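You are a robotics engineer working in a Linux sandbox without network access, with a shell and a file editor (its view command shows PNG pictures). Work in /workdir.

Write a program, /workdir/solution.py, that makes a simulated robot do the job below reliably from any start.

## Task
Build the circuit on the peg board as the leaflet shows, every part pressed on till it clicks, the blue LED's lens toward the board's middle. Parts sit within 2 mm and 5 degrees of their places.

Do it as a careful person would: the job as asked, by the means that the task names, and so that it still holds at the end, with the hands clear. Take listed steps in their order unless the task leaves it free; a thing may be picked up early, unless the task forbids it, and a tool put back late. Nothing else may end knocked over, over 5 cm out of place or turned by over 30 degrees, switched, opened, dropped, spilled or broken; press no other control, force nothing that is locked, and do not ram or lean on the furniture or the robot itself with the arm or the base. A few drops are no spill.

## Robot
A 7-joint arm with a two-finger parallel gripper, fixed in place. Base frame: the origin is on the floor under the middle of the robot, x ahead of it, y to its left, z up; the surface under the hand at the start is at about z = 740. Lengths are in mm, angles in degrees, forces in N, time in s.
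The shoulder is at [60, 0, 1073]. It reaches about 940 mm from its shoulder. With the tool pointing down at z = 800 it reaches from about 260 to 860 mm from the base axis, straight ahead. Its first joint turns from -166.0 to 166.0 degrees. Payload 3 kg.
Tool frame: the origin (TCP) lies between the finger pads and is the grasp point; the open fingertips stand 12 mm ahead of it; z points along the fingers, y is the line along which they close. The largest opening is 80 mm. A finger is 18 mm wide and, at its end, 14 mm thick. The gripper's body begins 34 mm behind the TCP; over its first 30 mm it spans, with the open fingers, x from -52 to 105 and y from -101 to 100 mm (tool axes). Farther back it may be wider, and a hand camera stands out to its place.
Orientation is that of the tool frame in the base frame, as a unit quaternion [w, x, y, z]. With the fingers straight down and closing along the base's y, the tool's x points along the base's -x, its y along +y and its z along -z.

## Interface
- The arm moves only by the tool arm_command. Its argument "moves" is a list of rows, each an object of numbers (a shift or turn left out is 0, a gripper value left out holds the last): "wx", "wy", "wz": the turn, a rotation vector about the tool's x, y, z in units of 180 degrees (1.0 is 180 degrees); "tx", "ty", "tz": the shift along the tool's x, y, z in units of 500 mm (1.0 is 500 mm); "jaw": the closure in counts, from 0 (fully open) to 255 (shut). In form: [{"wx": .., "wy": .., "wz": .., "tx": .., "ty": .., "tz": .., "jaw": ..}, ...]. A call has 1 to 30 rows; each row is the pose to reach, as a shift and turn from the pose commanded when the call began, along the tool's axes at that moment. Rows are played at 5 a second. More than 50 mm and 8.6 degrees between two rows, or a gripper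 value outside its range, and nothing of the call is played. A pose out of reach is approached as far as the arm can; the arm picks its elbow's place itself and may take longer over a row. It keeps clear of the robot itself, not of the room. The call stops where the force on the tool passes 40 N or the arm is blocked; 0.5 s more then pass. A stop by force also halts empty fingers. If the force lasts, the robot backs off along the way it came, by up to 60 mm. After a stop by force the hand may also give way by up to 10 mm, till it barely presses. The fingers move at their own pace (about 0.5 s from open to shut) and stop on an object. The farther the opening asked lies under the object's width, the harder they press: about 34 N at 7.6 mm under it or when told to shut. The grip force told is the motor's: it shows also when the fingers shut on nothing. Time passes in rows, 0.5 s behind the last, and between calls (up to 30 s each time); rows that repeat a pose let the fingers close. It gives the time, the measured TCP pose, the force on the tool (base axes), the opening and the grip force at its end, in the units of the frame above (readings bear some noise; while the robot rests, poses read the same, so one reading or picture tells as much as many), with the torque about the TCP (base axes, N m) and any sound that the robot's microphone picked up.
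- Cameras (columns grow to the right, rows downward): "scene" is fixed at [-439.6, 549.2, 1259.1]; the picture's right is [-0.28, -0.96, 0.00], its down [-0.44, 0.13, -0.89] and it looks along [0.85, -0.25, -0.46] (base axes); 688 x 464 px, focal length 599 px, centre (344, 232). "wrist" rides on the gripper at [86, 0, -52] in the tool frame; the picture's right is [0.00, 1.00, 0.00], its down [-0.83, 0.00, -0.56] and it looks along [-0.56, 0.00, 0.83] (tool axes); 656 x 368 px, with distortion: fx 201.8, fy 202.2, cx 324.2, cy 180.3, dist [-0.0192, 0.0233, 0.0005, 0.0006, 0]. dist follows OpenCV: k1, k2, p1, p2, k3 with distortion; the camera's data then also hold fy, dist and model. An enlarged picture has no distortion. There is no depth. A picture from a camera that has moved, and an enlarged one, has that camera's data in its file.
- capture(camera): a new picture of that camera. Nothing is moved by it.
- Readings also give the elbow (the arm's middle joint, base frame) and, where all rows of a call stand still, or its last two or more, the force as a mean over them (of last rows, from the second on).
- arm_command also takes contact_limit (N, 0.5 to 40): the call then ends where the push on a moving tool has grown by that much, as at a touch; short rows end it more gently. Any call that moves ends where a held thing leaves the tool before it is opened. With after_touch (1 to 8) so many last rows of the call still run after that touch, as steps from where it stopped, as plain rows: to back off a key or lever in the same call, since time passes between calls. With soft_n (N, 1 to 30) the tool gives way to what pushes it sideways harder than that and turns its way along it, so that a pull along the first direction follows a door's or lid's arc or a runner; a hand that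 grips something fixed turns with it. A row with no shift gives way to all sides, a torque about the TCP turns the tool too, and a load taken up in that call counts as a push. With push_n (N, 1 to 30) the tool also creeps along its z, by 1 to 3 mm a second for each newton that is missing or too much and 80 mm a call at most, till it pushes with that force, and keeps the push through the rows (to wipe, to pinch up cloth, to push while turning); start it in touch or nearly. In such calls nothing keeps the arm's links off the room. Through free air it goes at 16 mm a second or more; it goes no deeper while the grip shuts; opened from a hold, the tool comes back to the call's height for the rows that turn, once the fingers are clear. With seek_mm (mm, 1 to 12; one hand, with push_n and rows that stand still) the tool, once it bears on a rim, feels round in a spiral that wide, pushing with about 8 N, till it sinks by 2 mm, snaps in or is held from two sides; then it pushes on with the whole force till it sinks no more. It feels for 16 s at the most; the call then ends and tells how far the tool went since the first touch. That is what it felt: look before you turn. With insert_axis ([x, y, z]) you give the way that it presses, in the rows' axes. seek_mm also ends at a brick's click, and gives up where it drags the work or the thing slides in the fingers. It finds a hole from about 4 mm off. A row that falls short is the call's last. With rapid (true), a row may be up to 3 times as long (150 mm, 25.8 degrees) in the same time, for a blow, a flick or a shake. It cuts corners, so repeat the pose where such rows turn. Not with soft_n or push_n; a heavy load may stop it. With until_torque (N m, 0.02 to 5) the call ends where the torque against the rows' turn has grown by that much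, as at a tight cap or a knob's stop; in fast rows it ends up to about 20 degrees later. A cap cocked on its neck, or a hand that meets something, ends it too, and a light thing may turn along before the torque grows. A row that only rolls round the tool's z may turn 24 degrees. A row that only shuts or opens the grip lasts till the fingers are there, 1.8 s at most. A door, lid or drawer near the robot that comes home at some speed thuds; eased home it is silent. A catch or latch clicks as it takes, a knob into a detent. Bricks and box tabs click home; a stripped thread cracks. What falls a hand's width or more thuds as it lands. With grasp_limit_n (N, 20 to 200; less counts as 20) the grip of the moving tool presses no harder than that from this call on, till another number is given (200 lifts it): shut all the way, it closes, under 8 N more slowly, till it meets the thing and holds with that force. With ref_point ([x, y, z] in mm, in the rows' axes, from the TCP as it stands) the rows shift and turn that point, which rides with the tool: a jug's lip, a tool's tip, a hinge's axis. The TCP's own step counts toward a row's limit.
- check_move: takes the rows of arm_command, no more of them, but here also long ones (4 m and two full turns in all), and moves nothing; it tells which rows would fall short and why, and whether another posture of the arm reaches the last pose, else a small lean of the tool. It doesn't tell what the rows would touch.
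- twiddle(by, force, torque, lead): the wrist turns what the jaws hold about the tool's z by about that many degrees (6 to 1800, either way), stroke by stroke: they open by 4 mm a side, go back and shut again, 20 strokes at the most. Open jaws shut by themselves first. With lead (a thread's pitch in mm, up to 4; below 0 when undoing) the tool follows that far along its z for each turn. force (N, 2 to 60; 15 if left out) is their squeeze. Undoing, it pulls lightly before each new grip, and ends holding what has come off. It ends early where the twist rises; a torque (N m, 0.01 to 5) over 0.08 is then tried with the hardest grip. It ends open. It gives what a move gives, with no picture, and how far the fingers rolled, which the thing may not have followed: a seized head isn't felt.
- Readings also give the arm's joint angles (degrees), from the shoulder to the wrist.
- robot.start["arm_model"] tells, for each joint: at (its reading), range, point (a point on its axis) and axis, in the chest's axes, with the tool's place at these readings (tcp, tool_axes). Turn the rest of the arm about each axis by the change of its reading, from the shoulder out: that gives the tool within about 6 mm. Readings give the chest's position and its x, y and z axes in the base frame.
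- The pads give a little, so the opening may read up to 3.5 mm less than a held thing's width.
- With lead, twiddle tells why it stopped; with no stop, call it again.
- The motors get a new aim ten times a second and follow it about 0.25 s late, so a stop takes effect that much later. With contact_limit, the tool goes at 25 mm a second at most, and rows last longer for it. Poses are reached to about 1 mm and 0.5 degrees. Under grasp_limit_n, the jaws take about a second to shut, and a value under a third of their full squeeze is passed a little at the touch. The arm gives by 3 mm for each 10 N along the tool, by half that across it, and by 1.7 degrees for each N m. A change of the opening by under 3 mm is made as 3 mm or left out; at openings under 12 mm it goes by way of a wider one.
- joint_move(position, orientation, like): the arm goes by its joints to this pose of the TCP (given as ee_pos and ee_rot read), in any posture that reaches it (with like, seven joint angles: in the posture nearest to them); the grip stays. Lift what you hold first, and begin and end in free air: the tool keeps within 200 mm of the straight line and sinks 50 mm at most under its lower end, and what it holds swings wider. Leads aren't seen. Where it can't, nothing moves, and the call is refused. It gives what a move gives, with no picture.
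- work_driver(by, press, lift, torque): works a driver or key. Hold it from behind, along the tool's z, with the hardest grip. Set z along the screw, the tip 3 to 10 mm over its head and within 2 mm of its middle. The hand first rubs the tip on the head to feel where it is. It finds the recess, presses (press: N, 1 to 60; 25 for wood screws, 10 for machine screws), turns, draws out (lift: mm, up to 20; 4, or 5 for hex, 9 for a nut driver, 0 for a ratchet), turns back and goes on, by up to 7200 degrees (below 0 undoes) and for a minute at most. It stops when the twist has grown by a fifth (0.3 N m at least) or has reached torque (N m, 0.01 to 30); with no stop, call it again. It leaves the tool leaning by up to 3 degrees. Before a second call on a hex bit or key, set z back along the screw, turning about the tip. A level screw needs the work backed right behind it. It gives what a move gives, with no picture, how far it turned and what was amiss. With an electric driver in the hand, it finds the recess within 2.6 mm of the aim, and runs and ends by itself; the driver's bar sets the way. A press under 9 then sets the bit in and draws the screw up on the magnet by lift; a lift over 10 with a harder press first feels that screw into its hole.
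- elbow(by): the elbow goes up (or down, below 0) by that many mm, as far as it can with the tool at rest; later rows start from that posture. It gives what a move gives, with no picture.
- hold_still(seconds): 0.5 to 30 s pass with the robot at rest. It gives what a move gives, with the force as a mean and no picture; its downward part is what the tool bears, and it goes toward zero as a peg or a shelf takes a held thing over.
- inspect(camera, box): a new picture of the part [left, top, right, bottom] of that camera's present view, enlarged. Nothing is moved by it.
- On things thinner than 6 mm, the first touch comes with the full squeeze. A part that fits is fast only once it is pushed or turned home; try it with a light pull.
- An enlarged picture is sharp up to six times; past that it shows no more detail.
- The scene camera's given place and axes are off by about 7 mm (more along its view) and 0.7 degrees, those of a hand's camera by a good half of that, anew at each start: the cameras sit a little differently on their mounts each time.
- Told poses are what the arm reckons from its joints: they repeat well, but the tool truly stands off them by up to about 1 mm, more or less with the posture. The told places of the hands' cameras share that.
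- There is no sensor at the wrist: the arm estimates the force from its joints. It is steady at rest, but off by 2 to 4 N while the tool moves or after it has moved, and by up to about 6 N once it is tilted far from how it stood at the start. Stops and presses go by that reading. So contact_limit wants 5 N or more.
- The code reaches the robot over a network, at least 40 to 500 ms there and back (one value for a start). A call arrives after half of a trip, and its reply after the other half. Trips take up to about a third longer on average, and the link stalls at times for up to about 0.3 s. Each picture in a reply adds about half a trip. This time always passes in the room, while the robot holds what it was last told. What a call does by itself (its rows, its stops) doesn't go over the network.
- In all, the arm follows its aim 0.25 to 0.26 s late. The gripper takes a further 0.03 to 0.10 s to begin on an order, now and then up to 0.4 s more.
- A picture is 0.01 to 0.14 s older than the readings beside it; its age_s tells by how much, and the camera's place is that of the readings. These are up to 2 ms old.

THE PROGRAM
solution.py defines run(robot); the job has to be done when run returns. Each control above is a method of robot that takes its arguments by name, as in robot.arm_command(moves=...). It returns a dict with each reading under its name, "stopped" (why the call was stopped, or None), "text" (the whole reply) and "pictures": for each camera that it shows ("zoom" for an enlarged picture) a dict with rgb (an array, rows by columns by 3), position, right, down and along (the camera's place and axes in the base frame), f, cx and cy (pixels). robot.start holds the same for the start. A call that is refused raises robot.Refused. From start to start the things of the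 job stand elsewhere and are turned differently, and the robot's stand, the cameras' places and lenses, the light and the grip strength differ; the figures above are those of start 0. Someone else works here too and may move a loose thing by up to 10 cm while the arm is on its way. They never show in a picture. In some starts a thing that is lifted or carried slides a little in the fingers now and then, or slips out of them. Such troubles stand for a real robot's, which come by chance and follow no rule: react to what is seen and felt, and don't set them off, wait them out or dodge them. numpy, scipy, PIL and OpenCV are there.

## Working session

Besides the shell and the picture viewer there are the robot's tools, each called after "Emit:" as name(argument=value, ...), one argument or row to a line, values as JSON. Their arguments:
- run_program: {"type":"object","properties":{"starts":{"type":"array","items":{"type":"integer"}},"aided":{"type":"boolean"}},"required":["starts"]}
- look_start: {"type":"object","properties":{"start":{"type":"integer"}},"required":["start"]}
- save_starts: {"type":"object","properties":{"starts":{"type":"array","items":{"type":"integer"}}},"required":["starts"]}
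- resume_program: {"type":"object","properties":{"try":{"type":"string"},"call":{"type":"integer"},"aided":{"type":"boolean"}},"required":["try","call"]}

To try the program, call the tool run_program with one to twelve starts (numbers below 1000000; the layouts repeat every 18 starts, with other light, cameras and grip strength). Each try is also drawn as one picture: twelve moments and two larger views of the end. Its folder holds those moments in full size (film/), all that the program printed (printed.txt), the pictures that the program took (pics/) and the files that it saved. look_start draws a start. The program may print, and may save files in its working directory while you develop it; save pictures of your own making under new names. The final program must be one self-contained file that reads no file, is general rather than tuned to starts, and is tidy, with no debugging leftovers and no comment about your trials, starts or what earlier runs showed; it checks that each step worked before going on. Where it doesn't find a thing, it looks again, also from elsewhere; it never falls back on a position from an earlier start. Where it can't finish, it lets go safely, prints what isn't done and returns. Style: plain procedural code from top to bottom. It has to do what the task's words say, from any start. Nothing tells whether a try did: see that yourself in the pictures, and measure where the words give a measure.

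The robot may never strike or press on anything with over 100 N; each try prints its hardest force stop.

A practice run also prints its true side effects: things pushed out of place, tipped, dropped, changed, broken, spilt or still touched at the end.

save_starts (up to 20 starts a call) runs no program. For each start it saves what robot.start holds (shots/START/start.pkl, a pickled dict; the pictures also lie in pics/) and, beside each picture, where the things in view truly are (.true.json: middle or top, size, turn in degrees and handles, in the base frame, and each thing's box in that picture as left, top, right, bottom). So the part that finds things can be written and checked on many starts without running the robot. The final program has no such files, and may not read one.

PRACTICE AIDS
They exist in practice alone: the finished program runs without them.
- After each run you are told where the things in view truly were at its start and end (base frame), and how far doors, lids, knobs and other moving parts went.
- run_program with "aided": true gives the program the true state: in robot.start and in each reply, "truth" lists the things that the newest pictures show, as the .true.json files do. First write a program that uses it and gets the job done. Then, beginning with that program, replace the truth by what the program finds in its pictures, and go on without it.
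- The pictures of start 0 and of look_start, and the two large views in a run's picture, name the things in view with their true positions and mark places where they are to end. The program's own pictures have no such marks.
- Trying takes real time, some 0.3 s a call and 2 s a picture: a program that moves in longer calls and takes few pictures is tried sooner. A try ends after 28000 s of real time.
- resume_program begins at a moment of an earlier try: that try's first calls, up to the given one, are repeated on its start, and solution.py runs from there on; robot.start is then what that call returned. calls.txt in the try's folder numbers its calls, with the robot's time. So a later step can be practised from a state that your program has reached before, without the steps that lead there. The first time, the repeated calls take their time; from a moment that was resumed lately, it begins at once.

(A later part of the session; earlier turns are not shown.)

```bash
cd /workdir && cat src/d_pics.py src/e_board.py src/g_travel.py
```

```text
# ---------------------------------------------------------------- pictures


def view_of(picture):
    """A picture with its camera; a fourth channel is kept for telling things from background."""
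    axes = np.stack([picture["right"], picture["down"], picture["along"]], 1)
    told = pose(picture["position"], Rotation.from_matrix(axes).as_matrix())
    image = np.dstack([picture["rgb"], np.zeros(picture["rgb"].shape[:2])]).astype(np.float32)
    return SimpleNamespace(told=told, pose=told, f=picture["f"], image=image,
                           centre=np.array([picture["cx"], picture["cy"]]) - 0.5,
                           clear=np.ones(image.shape[:2], np.float32))


def pixels(view, points, T=np.eye(4)):
    """Where points, given in the frame T, appear in the view."""
    q = apply(inv(view.pose) @ T, points)
    return view.centre + view.f * q[..., :2] / np.maximum(q[..., 2:], 1.0)


def sample(image, at, border=cv2.BORDER_REPLICATE):
    at = np.clip(at, -9999, 9999).astype(np.float32)
    return cv2.remap(image, at[..., 0], at[..., 1], cv2.INTER_LINEAR, borderMode=border)


def covered(view, solids, grow=0):
    """The pixels that these solids cover."""
    mask = np.zeros(view.clear.shape, np.uint8)
    for s in solids:
        ahead = s.points[apply(inv(view.pose), s.points)[:, 2] > 10]
        if len(ahead):
            cv2.fillConvexPoly(mask, cv2.convexHull(np.round(4 * pixels(view, ahead)).astype(np.int32)), 1, shift=2)
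    return cv2.dilate(mask, np.ones((2 * grow + 1,) * 2, np.uint8)) > 0


def look(job, points, zoom=6.0, past_load=True):
    """An enlarged hand-camera picture that just holds the given points."""
    lens = job.robot.start["pictures"]["wrist"]
    size = np.array(lens["rgb"].shape[1::-1])
    q = apply(inv(tool_pose(job) @ MOUNT @ job.correction), points)
    at = (lens["cx"], lens["cy"]) + lens["f"] * q[:, :2] / np.maximum(q[:, 2:], 20.0)
    low, high = np.clip(at.min(0), 0, size), np.clip(at.max(0), 0, size)
    half = size / 2 * np.clip(((high - low) / size).max(), 1 / zoom, 1)
    middle = np.clip((low + high) / 2, half, size - half)
    box = [int(round(x)) for x in (*(middle - half), *(middle + half))]
    view = view_of(job.robot.inspect(camera="wrist", box=box)["pictures"]["zoom"])
    view.pose = view.told @ job.correction
    view.tool = view.told @ inv(MOUNT)
    view.opening = job.reading["opening"]
    view.clear[covered(view, fingers(view.tool, view.opening), round(view.f / 130))] = 0
    view.clear[max(0, int(pixels(view, (24, 0, -32), view.tool)[1])):] = 0
    if job.load and past_load:
        view.clear[covered(view, placed(view.tool @ job.load.held, job.load.kind.solids), round(view.f / 50))] = 0
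    job.shift = np.array(job.reading["ee_pos"]) - view.tool[:3, 3]
    return view


def camera_at(job, target, distance, twist, slant, aside=0.0):
    """The tool pose that sets the camera so far from the target, its sight so far off the vertical."""
    facing = turn("z", azimuth(job, target) + twist)
    eye = np.asarray(target) + apply(facing @ turn("y", -slant), (0, aside, distance))
    tool = facing @ turn("y", np.clip(18 - slant, -20, 20)) @ DOWN
    return pose(eye - apply(tool, MOUNT[:3, 3])) @ tool


def top_view(view, frame, half, scale):
    """The view laid out on the plane of a frame (columns along x, rows along y), and where it is valid."""
    x, y = np.meshgrid(*(np.arange(int(2 * n * scale)) / scale - n for n in half))
    ground = np.stack([x, y, np.zeros_like(x)], -1)
    at = pixels(view, ground, frame)
    ahead = apply(inv(view.pose) @ frame, ground)[..., 2] > 30
    return sample(view.image, at), ahead & (sample(view.clear, at, cv2.BORDER_CONSTANT) > 0.99)


def stencil(polygon, angle, scale):
    """A polygon, turned by angle, drawn as an averaging kernel."""
    half = int(np.ceil(norm(polygon, axis=1).max() * scale)) + 1
    kernel = np.zeros((2 * half + 1,) * 2, np.uint8)
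    corners = half + scale * polygon @ turn("z", angle)[:2, :2].T
    cv2.fillConvexPoly(kernel, np.round(16 * corners).astype(np.int32), 255, cv2.LINE_AA, 4)
    return kernel.astype(np.float32) / kernel.sum()


def peak(score, frame, half, scale, angle):
    """The best value of a map over a top view, and the pose that it stands for."""
    row, column = np.unravel_index(np.argmax(score), score.shape)
    return score[row, column], frame @ pose((column / scale - half[0], row / scale - half[1], 0)) @ turn("z", angle)


# ---------------------------------------------------------------- fitting a model to pictures


def sightings(view, model, T, reach):
    """Seeks the model's visible edges within reach of where the pose T puts them.

    Gives the model points that were found, the normal (camera axes) of the plane of sight that
    each should lie in, their pixels per mm, and how many were sought.
    """
    seen_from = inv(T) @ view.pose
    edges, eye = model.edges, seen_from[:3, 3]
    facing = np.einsum("nij,nj->ni", edges["faces"], unit(eye - edges["at"]))
    edges = edges[(facing.prod(1) < 0) & ((edges["tint"][:, 3] > 0) | (facing[:, 0] > 0.15))]
    at = pixels(view, edges["at"], T)
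    if len(edges):
        before, behind = crossings(model.solids, edges["at"], eye)
        clear = sample(view.clear, at[None], cv2.BORDER_CONSTANT)[0] > 0.99
        keep = clear & ~before & ~(behind & (edges["tint"][:, 3] > 0))
        edges, at = edges[keep], at[keep]
    if not len(edges):
        return np.zeros((0, 3)), np.zeros((0, 3)), np.zeros(0), 0
    along = unit(pixels(view, edges["at"] + 0.1 * edges["along"], T) - at)
    normal = along[:, ::-1] * (1, -1)
    spread = (normal * (pixels(view, edges["at"] + 0.1 * edges["out"], T) - at)).sum(1) * 10
    normal *= np.where(spread < 0, -1, 1)[:, None]
    scale = view.f / np.maximum(apply(inv(seen_from), edges["at"])[:, 2], 1)
    span = np.maximum(reach * scale, 1.5)
    ramp = np.linspace(-1, 1, 2 * int(np.clip(1.5 * np.median(span), 4, 30)) + 1)
    drawn = edges["width"][:, None] > 0
    apart = np.maximum(np.where(drawn[:, 0], 1.6, 1.0), np.maximum(edges["width"] * np.abs(spread) * 0.9, span / 20))

    def profile(side):
        where = at[:, None] + (np.outer(span, ramp) + side * apart[:, None])[..., None] * normal[:, None]
        colours = sum(sample(view.image, where + k * along[:, None]) for k in (-0.8, 0.8)) / 2
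        return np.einsum("nkc,nc->nk", colours, edges["tint"])

    inner, middle, outer = profile(-1), profile(0), profile(1)
    response = np.where(drawn, middle - (inner + outer) / 2, inner - outer)
    strength = (response - drawn * np.abs(inner - outer) / 4) / (np.abs(middle).mean(1, keepdims=True) + 20)
    crest = (response >= np.roll(response, 1, 1)) & (response >= np.roll(response, -1, 1)) & (np.abs(ramp) < 1)
    merit = crest * (strength > 0.06) * np.minimum(strength, 0.3 + 0.2 * strength) * (1 - 0.4 * ramp ** 2)
    rows, best = np.arange(len(edges)), np.clip(np.argmax(merit, 1), 1, len(ramp) - 2)
    left, top, right = (response[rows, best + k] for k in (-1, 0, 1))
    between = np.clip(0.5 * (left - right) / np.minimum(left - 2 * top + right, -1e-6), -0.5, 0.5)
    hit = at + (span * (ramp[best] + between * (ramp[1] - ramp[0])))[:, None] * normal
    planes = np.c_[normal, -(normal * (hit - view.centre)).sum(1) / view.f]
    found = merit[rows, best] > 0
    return edges["at"][found], planes[found], scale[found], len(edges)


def agreement(views, model, T, reach):
    """How many of the model's edge samples the views show within reach, and how many they ought to show."""
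    found = [sightings(view, model, T, reach) for view in views]
    return sum(len(f[0]) for f in found), sum(f[3] for f in found)


def fit(views, model, T, reaches, stiffness=(0.1,) * 6, frame=None):
    """Refines a pose, held to its start by a stiffness along and about its own axes or a frame's.

    Gives the pose and the share of the edges that agree with it.
    """
    axes = np.eye(6) if frame is None else np.kron(np.eye(2), (inv(frame) @ T)[:3, :3])
    start, spring, share = T, axes.T @ np.diag(np.square(stiffness)) @ axes, 0.0
    for reach in reaches:
        found = [sightings(view, model, T, reach) for view in views]
        points, scale = np.vstack([f[0] for f in found]), np.concatenate([f[2] for f in found])
        if len(points) < 8:
            return T, 0.0
        planes = np.vstack([np.c_[f[1], np.zeros(len(f[1]))] @ inv(view.pose) for f, view in zip(found, views)])
        for softness in (0.6, 0.3, 0.2):
            local = planes @ T
            miss = scale * ((local[:, :3] * points).sum(1) + local[:, 3])
            J = scale[:, None] * np.c_[local[:, :3], np.radians(np.cross(points, local[:, :3]))]
            weighted = J.T / (1 + (miss / np.maximum(0.4, softness * reach * scale)) ** 2)
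            T = T @ step(-np.linalg.solve(weighted @ J + spring, weighted @ miss + spring @ unstep(inv(start) @ T)))
        share = (np.abs(miss) < np.maximum(0.7, 0.4 * scale)).sum() / sum(f[3] for f in found)
    return T, share


# ---------------------------------------------------------------- the board
# Its frame lies in the middle of the printed sheet, x toward column 9 and y toward row P.

TABLE = 740.0  # roughly
SHEET = 12.9  # the printed sheet over the table
BATTERY_OUTLINE = rectangle(32.4, 40.05, -90.47)


def peg(name):
    return np.array([28 * (int(name[1]) - 4.5), 28 * (3 - "PQRSTUV".index(name[0])), 0.0])


def board_model():
    edges = [marks(rectangle(145, 103), 0.1, LIGHT, gap=4), marks(BATTERY_OUTLINE, 0, -LIGHT, 0.7, 3)]
    for a, b in (("P2", "Q2"), ("U2", "V2"), ("P4", "P9"), ("V4", "V9"), ("R5", "T5"), ("R7", "T7"), ("R9", "T9")):
        half = np.abs(peg(a) - peg(b))[:2] / 2
        outline = octagon(*(half + np.where(half > 0, 8.54, 8.0)), 4.11, *(peg(a) + peg(b))[:2] / 2)
        edges.append(marks(outline, 0, -LIGHT, 0.7, 3))
    return SimpleNamespace(edges=np.concatenate(edges), solids=[solid(prism(rectangle(155, 113), -0.3, -SHEET))])


BOARD = board_model()
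PEGS = solid(prism(rectangle(143, 101), 0, 5.85))


def spot_board(view, frame, half, scale):
    """A rough pose of the board in one view: a light sheet with a dark rim on all four sides."""
    image, valid = top_view(view, frame, half, scale)
    shade = np.log(image @ LIGHT.astype(np.float32) + 10)
    darkest = cv2.erode(shade, np.ones((3, 3)))
    peaks = []
    for angle in range(0, 180, 4):
        sides = []
        for hx, hy, x, y in ((0, 85, 145, 0), (0, 85, -145, 0), (125, 0, 0, 103), (125, 0, 0, -103)):
            def strip(picture, out, width):
                centre = np.array((x, y)) * (1 + out / norm((x, y)))
                return cv2.filter2D(picture, -1, stencil(rectangle(hx or width, hy or width, *centre), angle, scale))
            sides.append(strip(shade, -14, 8) - strip(darkest, 5, 3))
        seen = cv2.filter2D(valid.astype(np.float32), -1, stencil(rectangle(150, 108), angle, scale))
        peaks.append(peak((np.min(sides, 0) + np.mean(sides, 0)) * (seen > 0.8), frame, half, scale, angle))
    return max(peaks, key=lambda p: p[0])[1]


def built_board(job):
    """The board with the parts that are on it, as a model to fit."""
    edges = [BOARD.edges]
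    for place in job.done:
        printed, R = place.kind.print.edges[::2].copy(), place.pose[:3, :3]
        printed["at"] = apply(place.pose, printed["at"])
        printed["along"], printed["out"] = printed["along"] @ R.T, printed["out"] @ R.T
        edges.append(printed)
    return SimpleNamespace(edges=np.concatenate(edges), solids=BOARD.solids + solids_of(job.done))


def board_near(job, target):
    """Seeks the board around a point from above. Gives its pose and the view that shows it, or None."""
    if not 300 < radius(job, target) < 850 or not move(job, camera_at(job, target, 380, 0, 20)):
        return None
    rough = spot_board(look(job, prism(circle(270, *target[:2]), target[2])), pose(target), (380, 380), 0.4)
    if norm(rough[:2, 3] - target[:2]) < 200:
        move(job, camera_at(job, rough[:3, 3], 300, 0, 15))
    view = look(job, apply(rough, prism(rectangle(175, 135), 0)))
    fits = [fit([view], built_board(job), rough @ turn("z", flip), (14, 10, 6, 3, 2, 1, 1)) for flip in (0, 180)]
    T, share = max(fits, key=lambda f: f[1])
    return (T, view) if share > 0.55 else None


def find_board(job):
    """Seeks the board where the scene camera suggests, and then where the hand camera does as it turns."""
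    home = aim_of(job)
    level = pose((*home[:2, 3], TABLE + SHEET))
    found = board_near(job, spot_board(view_of(job.robot.start["pictures"]["scene"]), level, (700, 700), 0.25)[:3, 3])
    for twist in (0, 90, -90, 180):
        if not found:
            move(job, pose(home[:3, 3]) @ turn("z", azimuth(job, home[:3, 3]) + twist) @ DOWN)
            found = board_near(job, spot_board(look(job, [level[:3, 3]], 1), level, (450, 450), 0.3)[:3, 3])
    return found


def slide_board(job, T):
    """Takes over the board's place and turn on the table from a measured pose."""
    job.board = job.board @ step(unstep(inv(job.board) @ T) * (1, 1, 0, 0, 0, 1))


def sight_board(job, views):
    """The board's pose as these views show it, or None if it is no longer where it was."""
    T, share = fit(views, built_board(job), job.board, (4, 2, 1, 0.6), (0.1, 0.1, 3, 10, 10, 0.1))
    note("board", round(share, 2), unstep(inv(job.board) @ T), pic=(views[0], built_board(job), T) if share < 0.6 else None)  #dbg
    if share < 0.5:
        return None
    slide_board(job, T)
    return T


def follow_board(job):
    """Finds the board again after it has been moved."""
    move(job, lift(max(0, job.table + 150 - aim_of(job)[2, 3])) @ aim_of(job))
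    found = board_near(job, job.board[:3, 3])
    note("follow board", found and unstep(inv(job.board) @ found[0]))  #dbg
    if found:
        slide_board(job, found[0])
    return bool(found)


def reconcile(job, found):
    """Sets the board's pose and the camera's place on the hand so that the sightings of all views agree."""
    def misses(x):
        rows = [x[6:] * (0.5, 0.5, 0.5, 2, 2, 2)]
        for view, (points, planes, scale, _) in found:
            rows.append(scale * (planes * apply(inv(view.told @ step(x[6:])) @ job.board @ step(x[:6]), points)).sum(1))
        return np.concatenate(rows)

    x = least_squares(misses, least_squares(misses, np.zeros(12)).x, loss="cauchy", f_scale=0.7).x
    job.board, job.correction = job.board @ step(x[:6]), step(x[6:])
    job.table = job.board[2, 3] - SHEET


def calibrate(job, view):
    """Finds the camera's true place on the hand, and the board's, from several sides."""
    found, missed = [(view, sightings(view, BOARD, job.board, 0.8))], 0
    for distance, twist, slant in ((190, -70, 25), (190, 0, 45), (190, 80, 10), (190, 150, 5), (180, 0, -5)):
        tool = camera_at(job, job.board[:3, 3], distance, twist, slant)
        if posture(job, tool) is not None and move(job, tool):
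            view = look(job, apply(job.board, prism(rectangle(150, 108), 0)))
            T, share = max((fit([view], BOARD, job.board, (*wide, 10, 6, 3, 1.5, 0.8)) for wide in ((), (20, 14))), key=lambda f: f[1])
            note("calibrate", round(share, 2), unstep(inv(job.board) @ T), unstep(job.correction))  #dbg
            missed += share < 0.6
            if share >= 0.6:
                found.append((view, sightings(view, BOARD, T, 0.8)))
                reconcile(job, found)
    return len(found) > 2 and missed < 2


# ---------------------------------------------------------------- getting about

OVER = 82.0  # the tool's height over the table on its way


def reachable(job, T):
    key = (*np.round(T[:3, 3] / 8), *np.round(30 * T[:3, 1:3]).ravel())
    if key not in job.reached:
        job.reached[key] = (posture(job, T) or 0) > job.table + 70
    return job.reached[key]


def scenery(job):
    return [ground.solid for ground in job.grounds] + placed(job.board, BOARD.solids + [PEGS]) + job.tall


def travel(job, T, opening=None, again=True):
    """Goes up, across at a height over the table, and down to T, keeping off the leaflet and the walls."""
    start = aim_of(job)
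    ends = [lift(max(0, job.table + OVER - P[2, 3])) @ P for P in (start, T)]
    room = min(8, *(clearance(placed(P, BODY), job.tall) - 0.1 for P in ends))
    for back in (0, 40, 80, 120, 180):
        inward = [pose(-back * np.append(unit((P[:3, 3] - job.shoulder)[:2]), 0)) @ P for P in ends]
        stops = [start, ends[0], *inward, ends[1]]
        path = [P for A, B in zip(stops, stops[1:]) if not np.allclose(A, B) for P in line(job, A, B)]
        if all(clearance(placed(P, BODY), job.tall) > room and reachable(job, P) for P in path[:-1]):
            break
    arrived = play(job, path + [ends[1]] * 2, opening)
    if arrived and abs(job.reading["joint angles"][2]) > 30:
        j = job.reading["joint angles"]  #dbg
        job.reading = job.robot.elbow(by=300)
        note("elbow", np.round(j), np.round(job.reading["joint angles"]))  #dbg
    arrived = arrived and (np.allclose(ends[1], T) or move(job, T))
    if not arrived: note("travel", str(job.reading["stopped"])[:60], tool_pose(job)[:3, 3], "for", T[:3, 3], "from", start[:3, 3], back, job.miss, np.round(job.reading["joint angles"]))  #dbg
    if arrived or job.reading["stopped"] or not again:
        return arrived
    return travel(job, T, opening, False)


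def look_from_two_sides(job, target, half):
    """Two close views of a patch of the table, from left and right as far as the arm can get there."""
    patch = apply(pose(target) @ turn("z", azimuth(job, target)), prism(rectangle(*half), 0))
    distance, views = max(110 + 0.6 * max(half), 2.3 * half[0]), []
    sides = (1, -1) if azimuth(job, aim_of(job)[:3, 3]) > azimuth(job, target) else (-1, 1)
    for side in sides:
        for aside, slant in product((0.4, 0.2, 0, -0.2), (12, 25, 38, 50)):
            tool = camera_at(job, target, distance / np.cos(np.radians(slant)) ** 0.7, 0, slant, side * aside * distance)
            if clearance(placed(tool, BODY), job.tall, 16) > 15 and reachable(job, tool):
                travel(job, tool, 80)
                views.append(look(job, patch))
                mark_things(job, views[-1])
                break
    return views
```

```bash
cd /workdir && cat src/h_parts.py src/i_find.py
```

```text
# ---------------------------------------------------------------- the parts
# A part's frame lies on its top face midway between its end studs, x along the row of studs.

PLATE, FOOT = 4.2, 7.35  # the plate's underside, and the sockets' rims, below the top face


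def hold(axis, centre, width, cost):
    """A way to pinch a part: along which of its axes, where, and how wide it is there."""
    return SimpleNamespace(axis=np.eye(3)["xyz".index(axis)], centre=np.array(centre, float), width=width, cost=cost)


def kind_of(name, studs, outline, printed, mounted=(), holds=()):
    """A kind of part: its solids, the edges that show it by its contour, its print or both, and its holds."""
    solids = [solid(prism(outline, -0.4, 0.5 - PLATE)), *mounted]
    solids += [solid(prism(circle(4.85, x, sides=10), 0.5 - PLATE, -FOOT)) for x in studs]
    solids += [solid(prism(circle(1.85, x, sides=6), -0.4, 2.8)) for x in studs]
    contour, printed = np.concatenate([s.edges for s in solids]), np.concatenate(printed)
    (hx, hy), y, z = np.ptp(outline, axis=0) / 2, outline[:, 1].mean(), -PLATE / 2
    offsets = [x for x in (0, 6, -6, 13, -13, 24, -24, 45, -45, 64, -64) if abs(x) < hx - 7]
    holds = list(holds) + [hold("y", (x, y, z), 2 * hy, abs(x) / 6 + y / 2) for x in offsets]
    holds += [hold("z", (x, 0, -2.3), 10.2, 8) for x in (studs[0], studs[-1])]
    holds += [hold(axis, (x, 0, 2), 3.7, 16) for axis in "xy" for x in (studs[0], studs[-1]) if hy < 12]
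    if hx < 39:
        holds.append(hold("x", (0, y, z), 2 * hx, 3 if hx < 36 else 12))
    return SimpleNamespace(name=name, solids=solids, corners=np.vstack([s.corners for s in solids]), size=(hx, hy),
                           middle=y, studs=studs, holds=holds, edges=np.concatenate([contour, printed]),
                           contour=SimpleNamespace(solids=solids, edges=contour),
                           print=SimpleNamespace(solids=solids, edges=printed))


def link(name, count):
    studs = 28 * (np.arange(count) - (count - 1) / 2)
    printed = [marks(circle(4.55, x), 0.3, GREEN) for x in studs]
    printed += [marks(circle(4.8, x), z, GREEN, up=-1) for x in studs for z in (-PLATE, 0.7 - FOOT)]
    printed += [marks([(x + d, -3.5), (x + d, 3.5)], 0, GREEN, 1.0, 1.2) for x in studs[:-1] for d in (11, 14, 17)]
    return kind_of(name, studs, octagon(studs[-1] + 7.1, 6.5, 3.7), printed)


def module(name, label, ink, mounted=(), holds=()):
    """A grey plate with a label; the tint label tells that from the plate, and ink its lines from it."""
    printed = [marks([(x, -7.5), (x, 7.5)], 0, ink, 0.6, 1.2) for x in (-21.41, 21.41)]
    printed += [marks(circle(4.44, x), 0.57, THING if label is None else -label) for x in (-28, 28)]
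    if label is not None:
        printed += [marks(octagon(37.55, 9.75, 5.4), 0, label)]
    return kind_of(name, (-28, 28), octagon(38.9, 11.1, 6.2), printed, mounted, holds)


def column(*rings, x=0.0):
    return solid(*(prism(circle(r, x, sides=12), z) for r, z in rings))


TWO, THREE, SIX = link("two-stud link", 2), link("three-stud link", 3), link("six-stud link", 6)
RESISTOR = module("resistor", -LIGHT, LIGHT)
SWITCH = module("switch", -RED, LIGHT, [solid(prism(rectangle(8.4, 4.4), 0, 2.5)), solid(prism(rectangle(6.8, 3), 2.5, 9))])
FUSE = module("fuse", -BLUE, -RED, [solid(prism(rectangle(5, 3), 0, 4))], [hold("y", (0, 0, 3), 6, 8)])
LED = module("LED", -BLUE, LIGHT, [column((2.6, 0), (2.6, 5), x=16)], [hold("y", (16, 0, 3), 5.2, 10)])
CAPACITOR = module("capacitor", None, -LIGHT, [column((2.6, 0), (2.6, 6))], [hold(axis, (0, 0, 4), 5.2, 6) for axis in "xy"])
LAMP = module("lamp", -BLUE, -RED, [column((7.4, 0), (7.4, 4.4)), column((5.5, 4.4), (5.5, 12.5)),
                                    column((4.3, 12.5), (6, 17.5), (5.1, 21.3), (2.3, 23.8))],
              [hold("x", (0, 0, z), 11.8, 3) for z in (9, 12)])
MOTOR = module("motor", -LIGHT, LIGHT, [column((9.9, 0), (9.9, 24.5))],
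               [hold("x", (0, 0, z), 19.8, 3) for z in (12, 17)])
OVERTURNED = module("overturned module", None, -LIGHT)  # of whichever kind
BATTERY = kind_of("battery", (-28, 28), rectangle(38.6, 31.2, 0, 20.7),
                  [marks(circle(4.44, x), 0.57, LIGHT) for x in (-28, 28)]
                  + [marks(rectangle(3.4, 4.6, x, y), 0, RED) for x, y in ((-34.5, 21.2), (34.5, 40.2))],
                  [solid(prism(rectangle(29.4, 19.6, 0, 31), 0, 7), prism(rectangle(29.4, 13, 0, 31.5), 14.3)),
                   *(solid(prism(rectangle(1.3, 19.7, x, 31), 0, 13.3)) for x in (-28.1, 28.1))],
                  [hold("x", (0, 29, 5), 58.8, 0)])

# The leaflet, level by level. A part's x runs from its first peg to its second: so the battery's
# cells lie toward column 0, and the LED's lens toward the board's middle.
CIRCUIT = (((BATTERY, "T2", "R2"), (TWO, "P2", "Q2"), (TWO, "U2", "V2"), (SIX, "P4", "P9"), (SIX, "V4", "V9"),
            (THREE, "R5", "T5"), (THREE, "R7", "T7"), (THREE, "R9", "T9")),
           ((TWO, "Q2", "R2"), (TWO, "T2", "U2"), (SWITCH, "P2", "P4"), (FUSE, "V2", "V4"), (RESISTOR, "P5", "R5"),
            (RESISTOR, "P7", "R7"), (RESISTOR, "T9", "V9"), (LED, "V5", "T5"), (LAMP, "T7", "V7"), (MOTOR, "P9", "R9")),
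           ((CAPACITOR, "R5", "R7"), (CAPACITOR, "T7", "T9")))


def places_of_circuit():
    """Each part's place, as its pose on the board when it is snapped on."""
    return [SimpleNamespace(kind=kind, level=level, name=f"{kind.name} {a}-{b}",
                            pose=pose((peg(a) + peg(b)) / 2) @ lift(12.35 + 7.0 * level) @ turn("z", heading(peg(b) - peg(a))))
            for level, row in enumerate(CIRCUIT) for kind, a, b in row]


def solids_of(parts, frame=np.eye(4)):
    return [s for part in parts for s in placed(frame @ part.pose, part.kind.solids)]


# ---------------------------------------------------------------- finding the loose parts

ON_EDGE = (38.9, 3.5)
STANCES = ([(kind, kind.size, roll, 0) for kind in (TWO, THREE, SIX) for roll in (0, 50, -50, 90, -90, 158, -158)]
           + [(kind, kind.size, 0, 0) for kind in (RESISTOR, CAPACITOR, FUSE)]
           + [(OVERTURNED, OVERTURNED.size, 165, flip) for flip in (0, 180)]
           + [(kind, ON_EDGE, roll, flip) for kind, roll in ((LAMP, 100), (MOTOR, 100), (OVERTURNED, 90)) for flip in (0, 180)]
           + [(BATTERY, BATTERY.size, 0, flip) for flip in (0, 90, 180, 270)])


def unexplained(views, solids, frame, half, scale):
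    """Level slices through what the solids leave unexplained: 1 where all views show a thing, -1 where one shows none."""
    layers = []
    for view in views:
        free = view.known & ~covered(view, solids, 1 + round(2 * view.f / (view.pose[2, 3] - frame[2, 3])))
        layer = SimpleNamespace(**{**vars(view), "image": view.image[..., 3] / 127.5 - 1, "clear": np.float32(free)})
        slices = [top_view(layer, frame @ lift(z), half, scale) for z in (5, 11, 17, 22)]
        layers.append([np.where(valid, image, np.nan) for image, valid in slices])
    return np.nan_to_num(np.fmin.reduce(layers), nan=-0.1)


def blobs_of(mask, least):
    """The mask's patches of at least so many pixels, the largest first."""
    _, labels, sizes, _ = cv2.connectedComponentsWithStats(cv2.morphologyEx(np.uint8(mask), cv2.MORPH_OPEN, np.ones((2, 2))))
    return [labels == 1 + k for k in np.argsort(-sizes[1:, 4]) if sizes[1 + k, 4] >= least]


def guesses(slices, blob, frame, half, scale):
    """Kinds and rough poses that might account for a blob."""
    bars = {}
    for size in {stance[1] for stance in STANCES}:
        shown, height = (slices[1:].max(0), 12) if size == ON_EDGE else (slices[:2].max(0), 8)
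        peaks = [peak(np.where(blob, cv2.filter2D(shown, -1, stencil(rectangle(*size), angle, scale)), -1),
                      frame @ lift(height), half, scale, angle) for angle in range(0, 180, 5)]
        filled, T = max(peaks, key=lambda p: p[0])
        if filled > (-0.3 if size == ON_EDGE else 0.3):
            bars[size] = T
    return [(kind, bars[size] @ turn("z", flip) @ turn("x", roll) @ pose((0, -kind.middle, 2)))
            for kind, size, roll, flip in STANCES if size in bars]


def colour_at(job, views, T, xs, ys, z=0.0):
    """The middling colour at a grid of points of a part where it glares least; black if a view shows no thing there."""
    x, y = np.meshgrid(xs, ys)
    grid = np.stack([x, y, np.full(x.shape, z)], -1)
    colours = [np.median(sample(view.image, pixels(view, grid, T)), (0, 1)) for view in views]
    return min((colour[:3] * (colour[3] > 100) for colour in colours), key=sum) / job.white


def named_module(job, views, T):
    """Which module lies face up at T, by its label and what stands on it; and its pose."""
    label = colour_at(job, views, T, np.r_[-33:34:2.0], (-8, -7, -6, 6, 7, 8))
    rim = colour_at(job, views, T, np.r_[-30:31:2.0], (-10.3, 10.3)).mean()
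    red, green, blue = hue_of(label)
    if red - blue < 0.2:
        top = min(colour_at(job, views, T, np.r_[-2:3.0] + x, np.r_[-2:3.0] + y, 24.5).mean() for x, y in circle(6, sides=6))
        return (CAPACITOR if label.mean() > 0.86 * rim else SWITCH if label.mean() > 0.5 * rim
                else MOTOR if top > 0.52 * rim else RESISTOR), T
    if green - blue > 1.7 * (red - green):
        return LAMP, T
    lenses = [hue_of(colour_at(job, views, T, np.r_[-1:2.0] + x, (-1, 0, 1), 3))[2] for x in (16, -16)]
    return (LED, T @ turn("z", 180 * np.argmax(lenses))) if max(lenses) > 1.1 else (FUSE, T)


def named_on_edge(views, T):
    """Which module stands on its edge at T, by what juts out from either face; and its pose."""
    for (kind, x, lowest), P in product(((MOTOR, 7.7, 7), (LAMP, 1, 17)), (T, T @ lift(-PLATE) @ turn("x", 180))):
        points = [[(side * x, 0, z) for side in (1, -1) for z in range(lowest, 22, 2)]]
        if all(sample(view.image[..., 3] * view.known, pixels(view, points, P)).mean() > 105 for view in views):
            return kind, fit(views, kind, P, (2, 1, 0.6))[0]
    return OVERTURNED, T


def best_of(job, views, candidates):
    """The candidate whose edges the views bear out best, or None if they bear out none."""
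    best, most = None, 0
    for kind, T in candidates:
        T = fit(views, kind, T, (3, 2, 1, 0.6))[0]
        agreed, sought = agreement(views, kind, T, 0.6)
        if agreed > 0.55 * sought and 2 * agreed - sought > most and apply(T, kind.corners)[:, 2].min() > job.table - 2.5:
            best, most = SimpleNamespace(kind=kind, pose=T), 2 * agreed - sought
    return best


def whole_part(job, views, rough):
    """The best of these guesses, or of the links that it may be a stretch of, if the views show all of it."""
    candidates = []
    for kind, T in rough:
        T = fit(views, kind.contour, T, (7, 4, 2), (0.1, 0.1, 0.3, 0.2, 0.5, 0.1))[0]
        face_up = kind.size == RESISTOR.size and tilt_of(T) < 50
        candidates.append(named_module(job, views, fit(views, kind, T, (2, 1))[0]) if face_up else (kind, T))
    part = best_of(job, views, candidates)
    if part and part.kind.size == RESISTOR.size and 50 < tilt_of(part.pose) < 135:
        part.kind, part.pose = named_on_edge(views, part.pose)
    if part and part.kind in (TWO, THREE):
        part = best_of(job, views, [(kind, part.pose @ pose((x, 0, 0))) for kind in (TWO, THREE, SIX)
                                    for x in kind.studs - part.kind.studs[0] if x <= kind.studs[-1] - part.kind.studs[-1]])
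    if part and all(sample(view.clear, pixels(view, part.kind.corners, part.pose)[None], cv2.BORDER_CONSTANT).min() > 0.99
                    for view in views):
        return part
    return None


def identify(job, views, frame, half, scale=0.5):
    """Adds the parts that the views show on a level patch and that are not yet known."""
    dismissed = False
    while len(views) > 1:
        slices = unexplained(views, solids_of(job.loose), frame, half, scale)
        blobs = blobs_of(np.where(dismissed, 0, slices[:3].max(0)) > 0, 150 * scale ** 2)
        if not blobs:
            break
        blob = cv2.dilate(np.uint8(blobs[0]), square(3)) > 0
        part = whole_part(job, views, guesses(slices, blob, frame, half, scale))
        if part and all(norm(part.pose[:3, 3] - other.pose[:3, 3]) > 5 for other in job.loose):
            job.loose.append(part)
        else:
            dismissed = dismissed | blob


def scan(job, target, half):
    views = look_from_two_sides(job, target, half)
    identify(job, views, pose((*target[:2], job.table)), np.full(2, norm(half)))
    return views


def still_shown(views, part):
    """Whether the views that should show a known part do."""
    points = np.vstack([s.corners.mean(0) for s in part.kind.solids])
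    for view in views:
        at = pixels(view, points, part.pose)[None]
        if sample(np.float32(view.known), at, cv2.BORDER_CONSTANT).min() > 0.99 and sample(view.image, at)[..., 3].mean() < 100:
            return False
    return True


def lacking(job, kind):
    """How many parts of a kind are neither on the board nor known to lie about."""
    return sum(place.kind is kind for place in job.todo) - sum(part.kind is kind for part in job.loose)


def survey(job, views):
    """Scans what the wide views show beyond the known parts, till none is lacking; the rest is kept as clutter."""
    scale, tried = 0.5, []
    for view in views:
        mark_things(job, view)
    job.loose = [part for part in job.loose if still_shown(views, part) and lacking(job, part.kind) >= 0]
    table = cv2.erode(np.uint8(plan_mask(job, [job.grounds[0].solid], scale)), square(16 * scale)) > 0
    table &= ~plan_mask(job, [job.leaflet], scale, 6)
    job.clutter = []
    while any(lacking(job, place.kind) > 0 for place in job.todo):
        shown = unexplained(views, solids_of(job.loose), job.plan, SPAN, scale)[:3].max(0) > 0
        shown &= table & ~plan_mask(job, solids_of(job.loose), scale, 8)
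        shown = cv2.morphologyEx(np.uint8(shown), cv2.MORPH_CLOSE, square(10 * scale))
        patches = [on_plan(job, blob, scale) for blob in blobs_of(shown, 120 * scale ** 2)]
        patches = [p for p in patches if radius(job, p.mean(0)) < 950]
        tries = [sum(norm(p.mean(0) - spot) < 25 for spot in tried) for p in patches]
        if min(tries, default=2) > 1:
            job.clutter = [solid(prism(p[:, :2], job.table, job.table + 20)) for p in patches]
            return
        here = tool_pose(job)[:3, 3]
        order = sorted(zip(tries, patches), key=lambda pair: (pair[0], norm(pair[1].mean(0) - here)))
        frame = turn("z", azimuth(job, order[0][1].mean(0)))
        group = apply(inv(frame), order[0][1])
        tried.append(order[0][1].mean(0))
        for count, patch in order[1:]:
            larger = np.vstack([group, apply(inv(frame), patch)])
            if count == 0 and (np.ptp(larger, axis=0)[:2] < (125, 200)).all():
                group = larger
                tried.append(patch.mean(0))
        target = apply(frame, (group.min(0) + group.max(0)) / 2) + (0, 0, 10)
        known = len(job.loose)
        close = scan(job, target, np.maximum(np.ptp(group, axis=0)[:2] / 2 + 18, 55 + 25 * order[0][0]))
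        if order[0][0] and len(job.loose) == known:
            hunt(job, close, order[0][1])


def look_over_board(job, margin=0):
    """Two views of the board from fixed perches, each with the board's pose in it; none if the board is lost."""
    for _ in range(2):
        views = []
        for perch in job.perches:
            travel(job, job.board @ perch, 80)
            views.append(look(job, apply(job.board, prism(rectangle(160 + margin, 118 + margin), 0, 25))))
            views[-1].board = sight_board(job, views[-1:])
        unwind(job)
        if all(view.board is not None for view in views):
            return views
        if not follow_board(job):
            break
    return []


def mark_changes(job, view, before):
    """Marks things as on the table, but on the board by how unlike an earlier view from the same perch each pixel is."""
    mark_things(job, view)
    scale, corners = view.f / (view.pose[2, 3] - view.board[2, 3]), prism(rectangle(160, 118), 8)
    warp = cv2.getPerspectiveTransform(*(np.float32(pixels(v, corners, v.board)) for v in (before, view)))
    old = cv2.warpPerspective(np.dstack([before.image[..., :3], before.clear]), warp, view.clear.shape[::-1])
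    there = covered(view, placed(view.board, BOARD.solids + solids_of(job.done)), round(3 * scale))
    view.known = np.where(there, (old[..., 3] > 0.99) & (view.clear > 0), view.known)
    new, old = (np.log(cv2.GaussianBlur(image[..., :3], (0, 0), 0.55 * scale) + 20) for image in (view.image, old))
    off = np.maximum(cv2.erode(old, square(2 * scale)) - new, new - cv2.dilate(old, square(2 * scale))).max(2)
    keep_things(view, np.where(there, np.clip((off - 0.06) / 0.2, 0, 1), view.image[..., 3] / 255), scale)
```

```bash
cd /workdir && cat src/i_hunt.py src/j_plan.py
```

```text
# ---------------------------------------------------------------- hunting for a part that has fallen
# It may lie in any pose and against any background, so many poses are tried at once on the
# pictures' own edges. An edge's direction is kept as a vector of twice its angle.

SIGHTS = unit(np.random.default_rng(0).normal(size=(300, 3)))


def steps(v):
    T = np.tile(np.eye(4), (len(v), 1, 1))
    T[:, :3, 3], T[:, :3, :3] = v[:, :3], Rotation.from_rotvec(v[:, 3:], degrees=True).as_matrix()
    return T


def edges_shown(kind, eye):
    """How much each of a part's edge samples counts as seen from the eye."""
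    edges = kind.edges
    facing = np.einsum("nij,nj->ni", edges["faces"], unit(eye - edges["at"]))
    shown = (facing.prod(1) < 0) & ~crossings(kind.solids, edges["at"], eye)[0]
    return shown * np.where(edges["tint"][:, 3] > 0, 1, 0.5 * (facing[:, 0] > 0.15))


def grain(job, view, patch):
    """A map of the directions of the view's edges where a part about the patch may show, and that region itself."""
    outline = cv2.convexHull(np.float32(patch[:, :2]))
    near, far = (covered(view, [solid(prism((outline + circle(r, sides=8)).reshape(-1, 2), patch[0, 2], patch[0, 2] + 25))])
                 for r in (7, 30))
    dy, dx = np.gradient(np.log(cv2.GaussianBlur(view.image[..., :3], (0, 0), 0.7) + 20), axis=(0, 1))
    xx, xy, yy = (dx * dx).mean(2), (dx * dy).mean(2), (dy * dy).mean(2)
    inside = (near | far & ~covered(view, solids_of(job.done, job.board), 4)) & ~covered(view, solids_of(job.loose)) & (view.clear > 0)
    inside &= ~view.known | (cv2.dilate(view.image[..., 3], square(9)) > 100)
    return np.float32(np.dstack([yy - xx, -2 * xy, xx + yy + 0.0004]) / (xx + yy + 0.0004)[..., None] * inside[..., None])


def likeness(views, maps, edges, shown, poses):
    """For each pose, how many of the edge samples the maps bear out, and how many they ought to."""
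    at, along = np.float32(np.c_[edges["at"], np.ones(len(edges))].T), np.float32(edges["along"].T)
    agreed = sought = 0
    for view, image in zip(views, maps):
        P = np.float32((inv(view.pose) @ poses)[:, :3])
        q, a = P @ at, P[..., :3] @ along
        xy = q[:, :2] / q[:, 2:]
        u, v = (a[:, :2] - xy * a[:, 2:]).transpose(1, 0, 2)
        g = sample(image, np.float32(view.centre) + view.f * xy.transpose(0, 2, 1), cv2.BORDER_CONSTANT)
        weight = shown[np.argmin(np.einsum("nij,ni->nj", P[..., :3], P[..., 3]) @ SIGHTS.T, 1)]
        match = (g[..., 0] * (u * u - v * v) + 2 * g[..., 1] * u * v) / (u * u + v * v + 0.05)
        agreed, sought = agreed + (weight * (match + 0.3 * (g[..., 2] - 1))).sum(1), sought + weight.sum(1)
    return agreed, sought


def sunk(job, kind, poses):
    """Which poses would put the part into the board or the table."""
    x, y, z = ((inv(job.board) @ poses)[:, :3] @ np.c_[kind.corners, np.ones(len(kind.corners))][::3].T).transpose(1, 0, 2)
    return (z < np.where((np.abs(x) < 152) & (np.abs(y) < 110), -1.5, -SHEET - 2.5)).any(1)


def likeliest(job, views, grains, kind, patch):
    """The part's likeliest pose about a patch for each way up that it may lie, each with its merit and share."""
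    shown, dice, parts = np.float32([edges_shown(kind, 250 * sight) for sight in SIGHTS]), job.dice, []
    spread = np.array([1.5, 1, 1.5, 150 / kind.size[1] ** 1.4, 80 / kind.size[0], 60 / kind.size[0]])
    for roll in (0, 90, -90, 180):
        starts = np.c_[dice.choice(patch, 9000) + dice.normal((0, 0, 10), (3, 3, 8), (9000, 3)), np.zeros((9000, 2)), dice.uniform(0, 360, 9000)]
        poses = (steps(starts) @ steps(np.outer(dice.normal(0, 15, 9000), np.eye(6)[4]))
                 @ steps(np.outer(dice.normal(roll, 25, 9000), np.eye(6)[3])) @ pose((0, -kind.middle, 0)))
        for blur, count, stride in ((3, 500, 3), (2, 250, 3), (1.2, 100, 2), (0.6, 24, 1), (0.3, 6, 1)):
            maps = [cv2.GaussianBlur(g, (0, 0), blur * view.f / norm(view.pose[:3, 3] - patch[0])) for g, view in zip(grains, views)]

            def merits(poses):
                agreed, sought = likeness(views, maps, kind.edges[::stride], shown[:, ::stride], poses)
                rolled = np.cos(np.arctan2(poses[:, 2, 1], poses[:, 2, 2]) - np.radians(roll)) < 0.6
                return agreed - 0.09 / blur * sought - 1000 * (rolled | sunk(job, kind, poses))

            merit = merits(poses)
            poses, merit = poses[np.argsort(-merit)[:count]], -np.sort(-merit)[:count]
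            for _ in range(60):
                trials = poses @ steps(dice.normal(0, blur * spread, (count, 6)) * dice.integers(2, size=(count, 6)))
                tried = merits(trials)
                poses[tried > merit], merit = trials[tried > merit], np.maximum(merit, tried)
        T, plain = poses[np.argmax(merit)], kind.edges["tint"][:, 3] > 0
        agreed, sought = (np.ravel(likeness(views, maps, kind.edges[plain], shown[:, plain], T[None]))
                          + 0.5 * np.array(agreement(views, SimpleNamespace(solids=kind.solids, edges=kind.edges[~plain]), T, 0.8)))
        parts.append(SimpleNamespace(kind=kind, pose=T, merit=agreed - 0.35 * sought, share=agreed / sought))
    return parts


def hunt(job, views, patch):
    """Adds the lacking part that the views show about a patch of points, if there is one."""
    kinds = {place.kind.name: place.kind for place in job.todo if lacking(job, place.kind) > 0}
    if len(views) < 2 or not kinds:
        return False
    grains = [grain(job, view, patch) for view in views]
    parts = [part for kind in kinds.values() for part in likeliest(job, views, grains, kind, patch)]
    part = max(parts, key=lambda part: part.merit)
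    note("hunt", views[0].k, part.kind.name, part.pose[:3, 3], "share", round(part.share, 2), [(round(p.merit), round(tilt_of(p.pose))) for p in parts], pic=(views[0], part.kind, part.pose))  #dbg
    dump(f"patch{views[0].k:03d}", patch)  #dbg
    if part.share > 0.42:
        if part.kind is LED and tilt_of(part.pose) < 50:
            part.pose = named_module(job, views, part.pose)[1]
        job.loose.append(part)
    return part.share > 0.42


# ---------------------------------------------------------------- planning grips

HOVER = 28.0  # how far short of a grip the tool stops to look


def obstacles(job, but=None):
    others = [part for part in job.loose if part is not but]
    return scenery(job) + (job.clutter + job.strays if job.doubt < 3 else []) + solids_of(others) + solids_of(job.done, job.board)


def has_room(job, T, opening, solids, least=0.8):
    """Whether the hand can come to T along its fingers, and leave it upward, among the solids."""
    return (all(clearance(fingers(P, opening) + placed(P, BODY), solids, least) >= least
                for P in (T, lift(9) @ T, T @ lift(-HOVER)))
            and clearance(placed(T, BODY), solids, 3) >= 3
            and all(reachable(job, P) for P in (T, lift(50) @ T, T @ lift(-HOVER))))


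def opening_for(job, part, hold, T, solids):
    """The widest handy opening with which the hand has room to take the part at T, or None."""
    own = solids_of([part])
    for spare in (9, 4.5):
        opening = min(80, hold.width + spare)
        if has_room(job, T, opening, solids) and clearance(fingers(T, opening) + placed(T, BODY), own, 1) > 0.7:
            closed = fingers(T, hold.width + 2.5)
            return opening if clearance(closed, own, 1) > -0.2 else None
    return None


def squared(held, hold):
    """A part's pose in the tool's frame once the pads have centred and squared it."""
    across, centre = held[:3, :3] @ hold.axis, apply(held, hold.centre)
    spin = np.degrees(np.cross(across, (0, np.sign(across[1]), 0)))
    return step(np.r_[centre * (1, 0, 1), spin]) @ pose(-centre) @ held


def twisting(job, *poses):
    return np.abs(np.diff([lean_and_twist(job, T)[1] for T in poses])).sum()


def distrust(job, T):
    """An extra cost for tool poses like those that have failed."""
    return 4 * sum(norm(T[:3, 3] - F[:3, 3]) < 5 and norm(unstep(inv(F) @ T)[3:]) < 12 for F in job.failed)


def plan_direct(job, place):
    """A grip across a loose part that takes it straight to the place, or None."""
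    options, fallen = [], solids_of([part for part in job.loose if on_board(job, part)]) + job.strays * (job.doubt < 3)
    if fallen and clearance(solids_of([place], job.board), fallen) < 1:
        return None
    for part in [part for part in job.loose if part.kind is place.kind and tilt_of(part.pose) < 20]:
        roll = np.degrees(np.arcsin(part.pose[2, 1]))
        flips = (0,) if part.kind in (BATTERY, LED) else (0, 180)
        holds = [hold for hold in part.kind.holds if hold.cost < 1.5]
        for hold, side, flip, depth in product(holds, (90, -90), flips, (8.9, 9.6)):
            level = part.pose @ pose(hold.centre) @ turn("x", -roll * (abs(roll) < 5) * hold.axis[1])
            T = level @ turn("z", heading(hold.axis) + side) @ DOWN @ lift(-depth)
            seat = place.pose @ turn("z", flip)
            there = job.board @ seat @ inv(squared(inv(T) @ part.pose, hold))
            cost = 2 * hold.cost + 2 * (depth - 8.9) + twisting(job, aim_of(job), T, there) / 150 + distrust(job, T)
            cost += 0.1 * max(0, (inv(part.pose) @ T)[1, 0] * part.kind.middle)
            if distrust(job, T) < 8:
                options.append(SimpleNamespace(part=part, kind=part.kind, hold=hold, tool=T, seat=seat, there=there, cost=cost))
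    for grip in sorted(options, key=lambda grip: grip.cost):
        solids = obstacles(job, grip.part)
        grip.opening = opening_for(job, grip.part, grip.hold, grip.tool, solids)
        if grip.opening and has_room(job, grip.there, grip.hold.width + 5, solids):
            return grip
    return None


def uprighted(kind, held, T, opening):
    """The best way to stand a held part on level ground: its cost, and the tool's pose over the origin."""
    part = T @ held
    tilt, axis = tilt_of(part), unit(np.cross(part[:3, 2], (0, 0, 1)))
    angles = np.linspace(0, tilt, 2 + int(tilt / 3))
    turns = Rotation.from_rotvec(np.outer(angles, axis), degrees=True).as_matrix() @ T[:3, :3]
    ups = turns[:, 2].T
    tips = np.vstack([s.corners for s in fingers(np.eye(4), opening)])
    foot = (apply(held, kind.corners) @ ups).min(0) - 0.5
    low = np.min([foot, (tips @ ups).min(0) - 1, (np.vstack([s.corners for s in BODY]) @ ups).min(0) - 3.5], 0)
    left, drop, top_heavy = tilt - angles, foot - low, kind in (LAMP, MOTOR)
    cost = np.where(left > 25, 15 + 0.1 * (tilt + angles if top_heavy else left), (0.3 if top_heavy else 0.05) * left)
    cost += 0.7 * drop + 100 * (drop > (2 if top_heavy else 7)) + 2 * (1 + ups[2])
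    cost += 0 if top_heavy else 4 * np.clip(left - 97, 0, 5)  # it would fall on its back
    best = np.argmin(cost)
    middle = turns[best] @ apply(held, (0, kind.middle, 0))
    return cost[best], pose((-middle[0], -middle[1], -low[best]), turns[best])


def plan_transfer(job, parts):
    """The best grip of any sort for taking one of these parts to a free spot, or None."""
    options = []
    for part in parts:
        for hold in part.kind.holds:
            across = part.pose[:3, :3] @ hold.axis
            rise = np.degrees(np.arcsin(across[2]))
            askews = [askew for askew in {0, round(rise / 2), round(rise)} if abs(askew) < 26 > abs(rise - askew)]
            for askew, side, lean, aside, depth in product(askews, (1, -1), (-34, -27, -20, -10, 0, 10, 20, 30, 38, 44, 50),
                                                           (0, 3, -3, 5.5, -5.5), (5, 8.9, 10, 11)):
                cost = (hold.cost + abs(askew) / 8 + abs(rise - askew) / 12 + abs(lean) / 15 + abs(aside) / 5
                        + 1.5 * max(0, depth - 8.5))
                shape = (heading(side * across) - 90, side * (rise - askew), lean, aside,
                         depth - hold.width / 2 * np.sin(np.radians(abs(askew))))
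                options.append((cost, part, hold, shape))
    best, solids = None, {id(part): obstacles(job, part) for part in parts}
    for cost, part, hold, (twist, roll, lean, aside, depth) in sorted(options, key=lambda option: option[0]):
        if best and cost > best.cost:
            break
        T = (pose(apply(part.pose, hold.centre)) @ turn("z", twist) @ turn("x", roll) @ DOWN @ turn("y", lean)
             @ pose((-aside, 0, -depth)))
        if apply(T, prism(rectangle(8.2, hold.width / 2 + 16), 12))[:, 2].min() < job.table + 0.8:
            continue
        cost += uprighted(part.kind, squared(inv(T) @ part.pose, hold), T, hold.width + 8)[0] + distrust(job, T)
        if cost < (best.cost if best else 100):
            opening = opening_for(job, part, hold, T, solids[id(part)])
            if opening:
                best = SimpleNamespace(part=part, kind=part.kind, hold=hold, tool=T, opening=opening, cost=cost)
    return best


def plan_landing(job, kind, held, opening, scale=0.25):
    """The tool's pose for setting the held part down on a near, free and level spot, or None."""
    here, solids = aim_of(job), obstacles(job)
    upright = uprighted(kind, held, here, opening)[1]
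    taken = plan_mask(job, solids[len(job.grounds):], scale) | plan_mask(job, job.tall, scale, 80)
    spots, rooms = [], []
    for k, ground in enumerate(job.grounds):
        if kind.size[1] < 7 or norm(ground.colour - job.white) > 0.14:
            free = plan_mask(job, [ground.solid], scale) & ~taken
            free &= ~plan_mask(job, [mat.solid for mat in job.grounds[k + 1:]], scale)
            room = cv2.distanceTransform(np.uint8(free), cv2.DIST_L2, 5) / scale
            wide = (room > 30) & (np.indices(room.shape) % 4 == 0).all(0)
            for spot, space in zip(on_plan(job, wide, scale), room[wide]):
                if 380 < radius(job, spot) < 720:
                    spots.append((norm(spot - here[:3, 3]) - 6 * min(space, 75), pose((*spot[:2], ground.top)), room))
    for least, (_, spot, room) in product((28, 16), sorted(spots, key=lambda s: s[0])[:150]):
        poses = [spot @ turn("z", angle) @ upright for angle in range(0, 360, 30)]
        for T in sorted(poses, key=lambda T: twisting(job, here, T)):
            at = (apply(inv(job.plan) @ T @ held, kind.corners)[:, :2] + SPAN) * scale
            if sample(room, at[None]).min() > least and not distrust(job, T) and has_room(job, T, opening, solids, 0.5):
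                return T
    return None


def room_over(job, board, place):
    """How far the hand stays from the leaflet and the walls as it presses a part on at this place."""
    return clearance(placed(board @ place.pose @ lift(7) @ DOWN, BODY[:1]), job.tall, 20)


def plan_shift(job):
    """The least shift of the board that leaves the hand room over all open places, or None."""
    others = [mat.solid for mat in job.grounds[1:]] + job.tall + solids_of(job.loose) + job.clutter
    for least, length in product((12, 5), (8, 16, 24, 32, 40)):
        for angle in sorted(range(-180, 180, 15), key=abs):
            shift = pose(apply(turn("z", angle), -length * job.plan[:3, 1]))
            board = placed(shift @ job.board, BOARD.solids)
            if (all(room_over(job, shift @ job.board, place) > least for place in job.todo) and clearance(board, others) > 1
                    and outside(job.grounds[0].solid, board[0].corners * (1, 1, 0) + (0, 0, job.table - 10)).max() < 15):
                return shift
    return None
```

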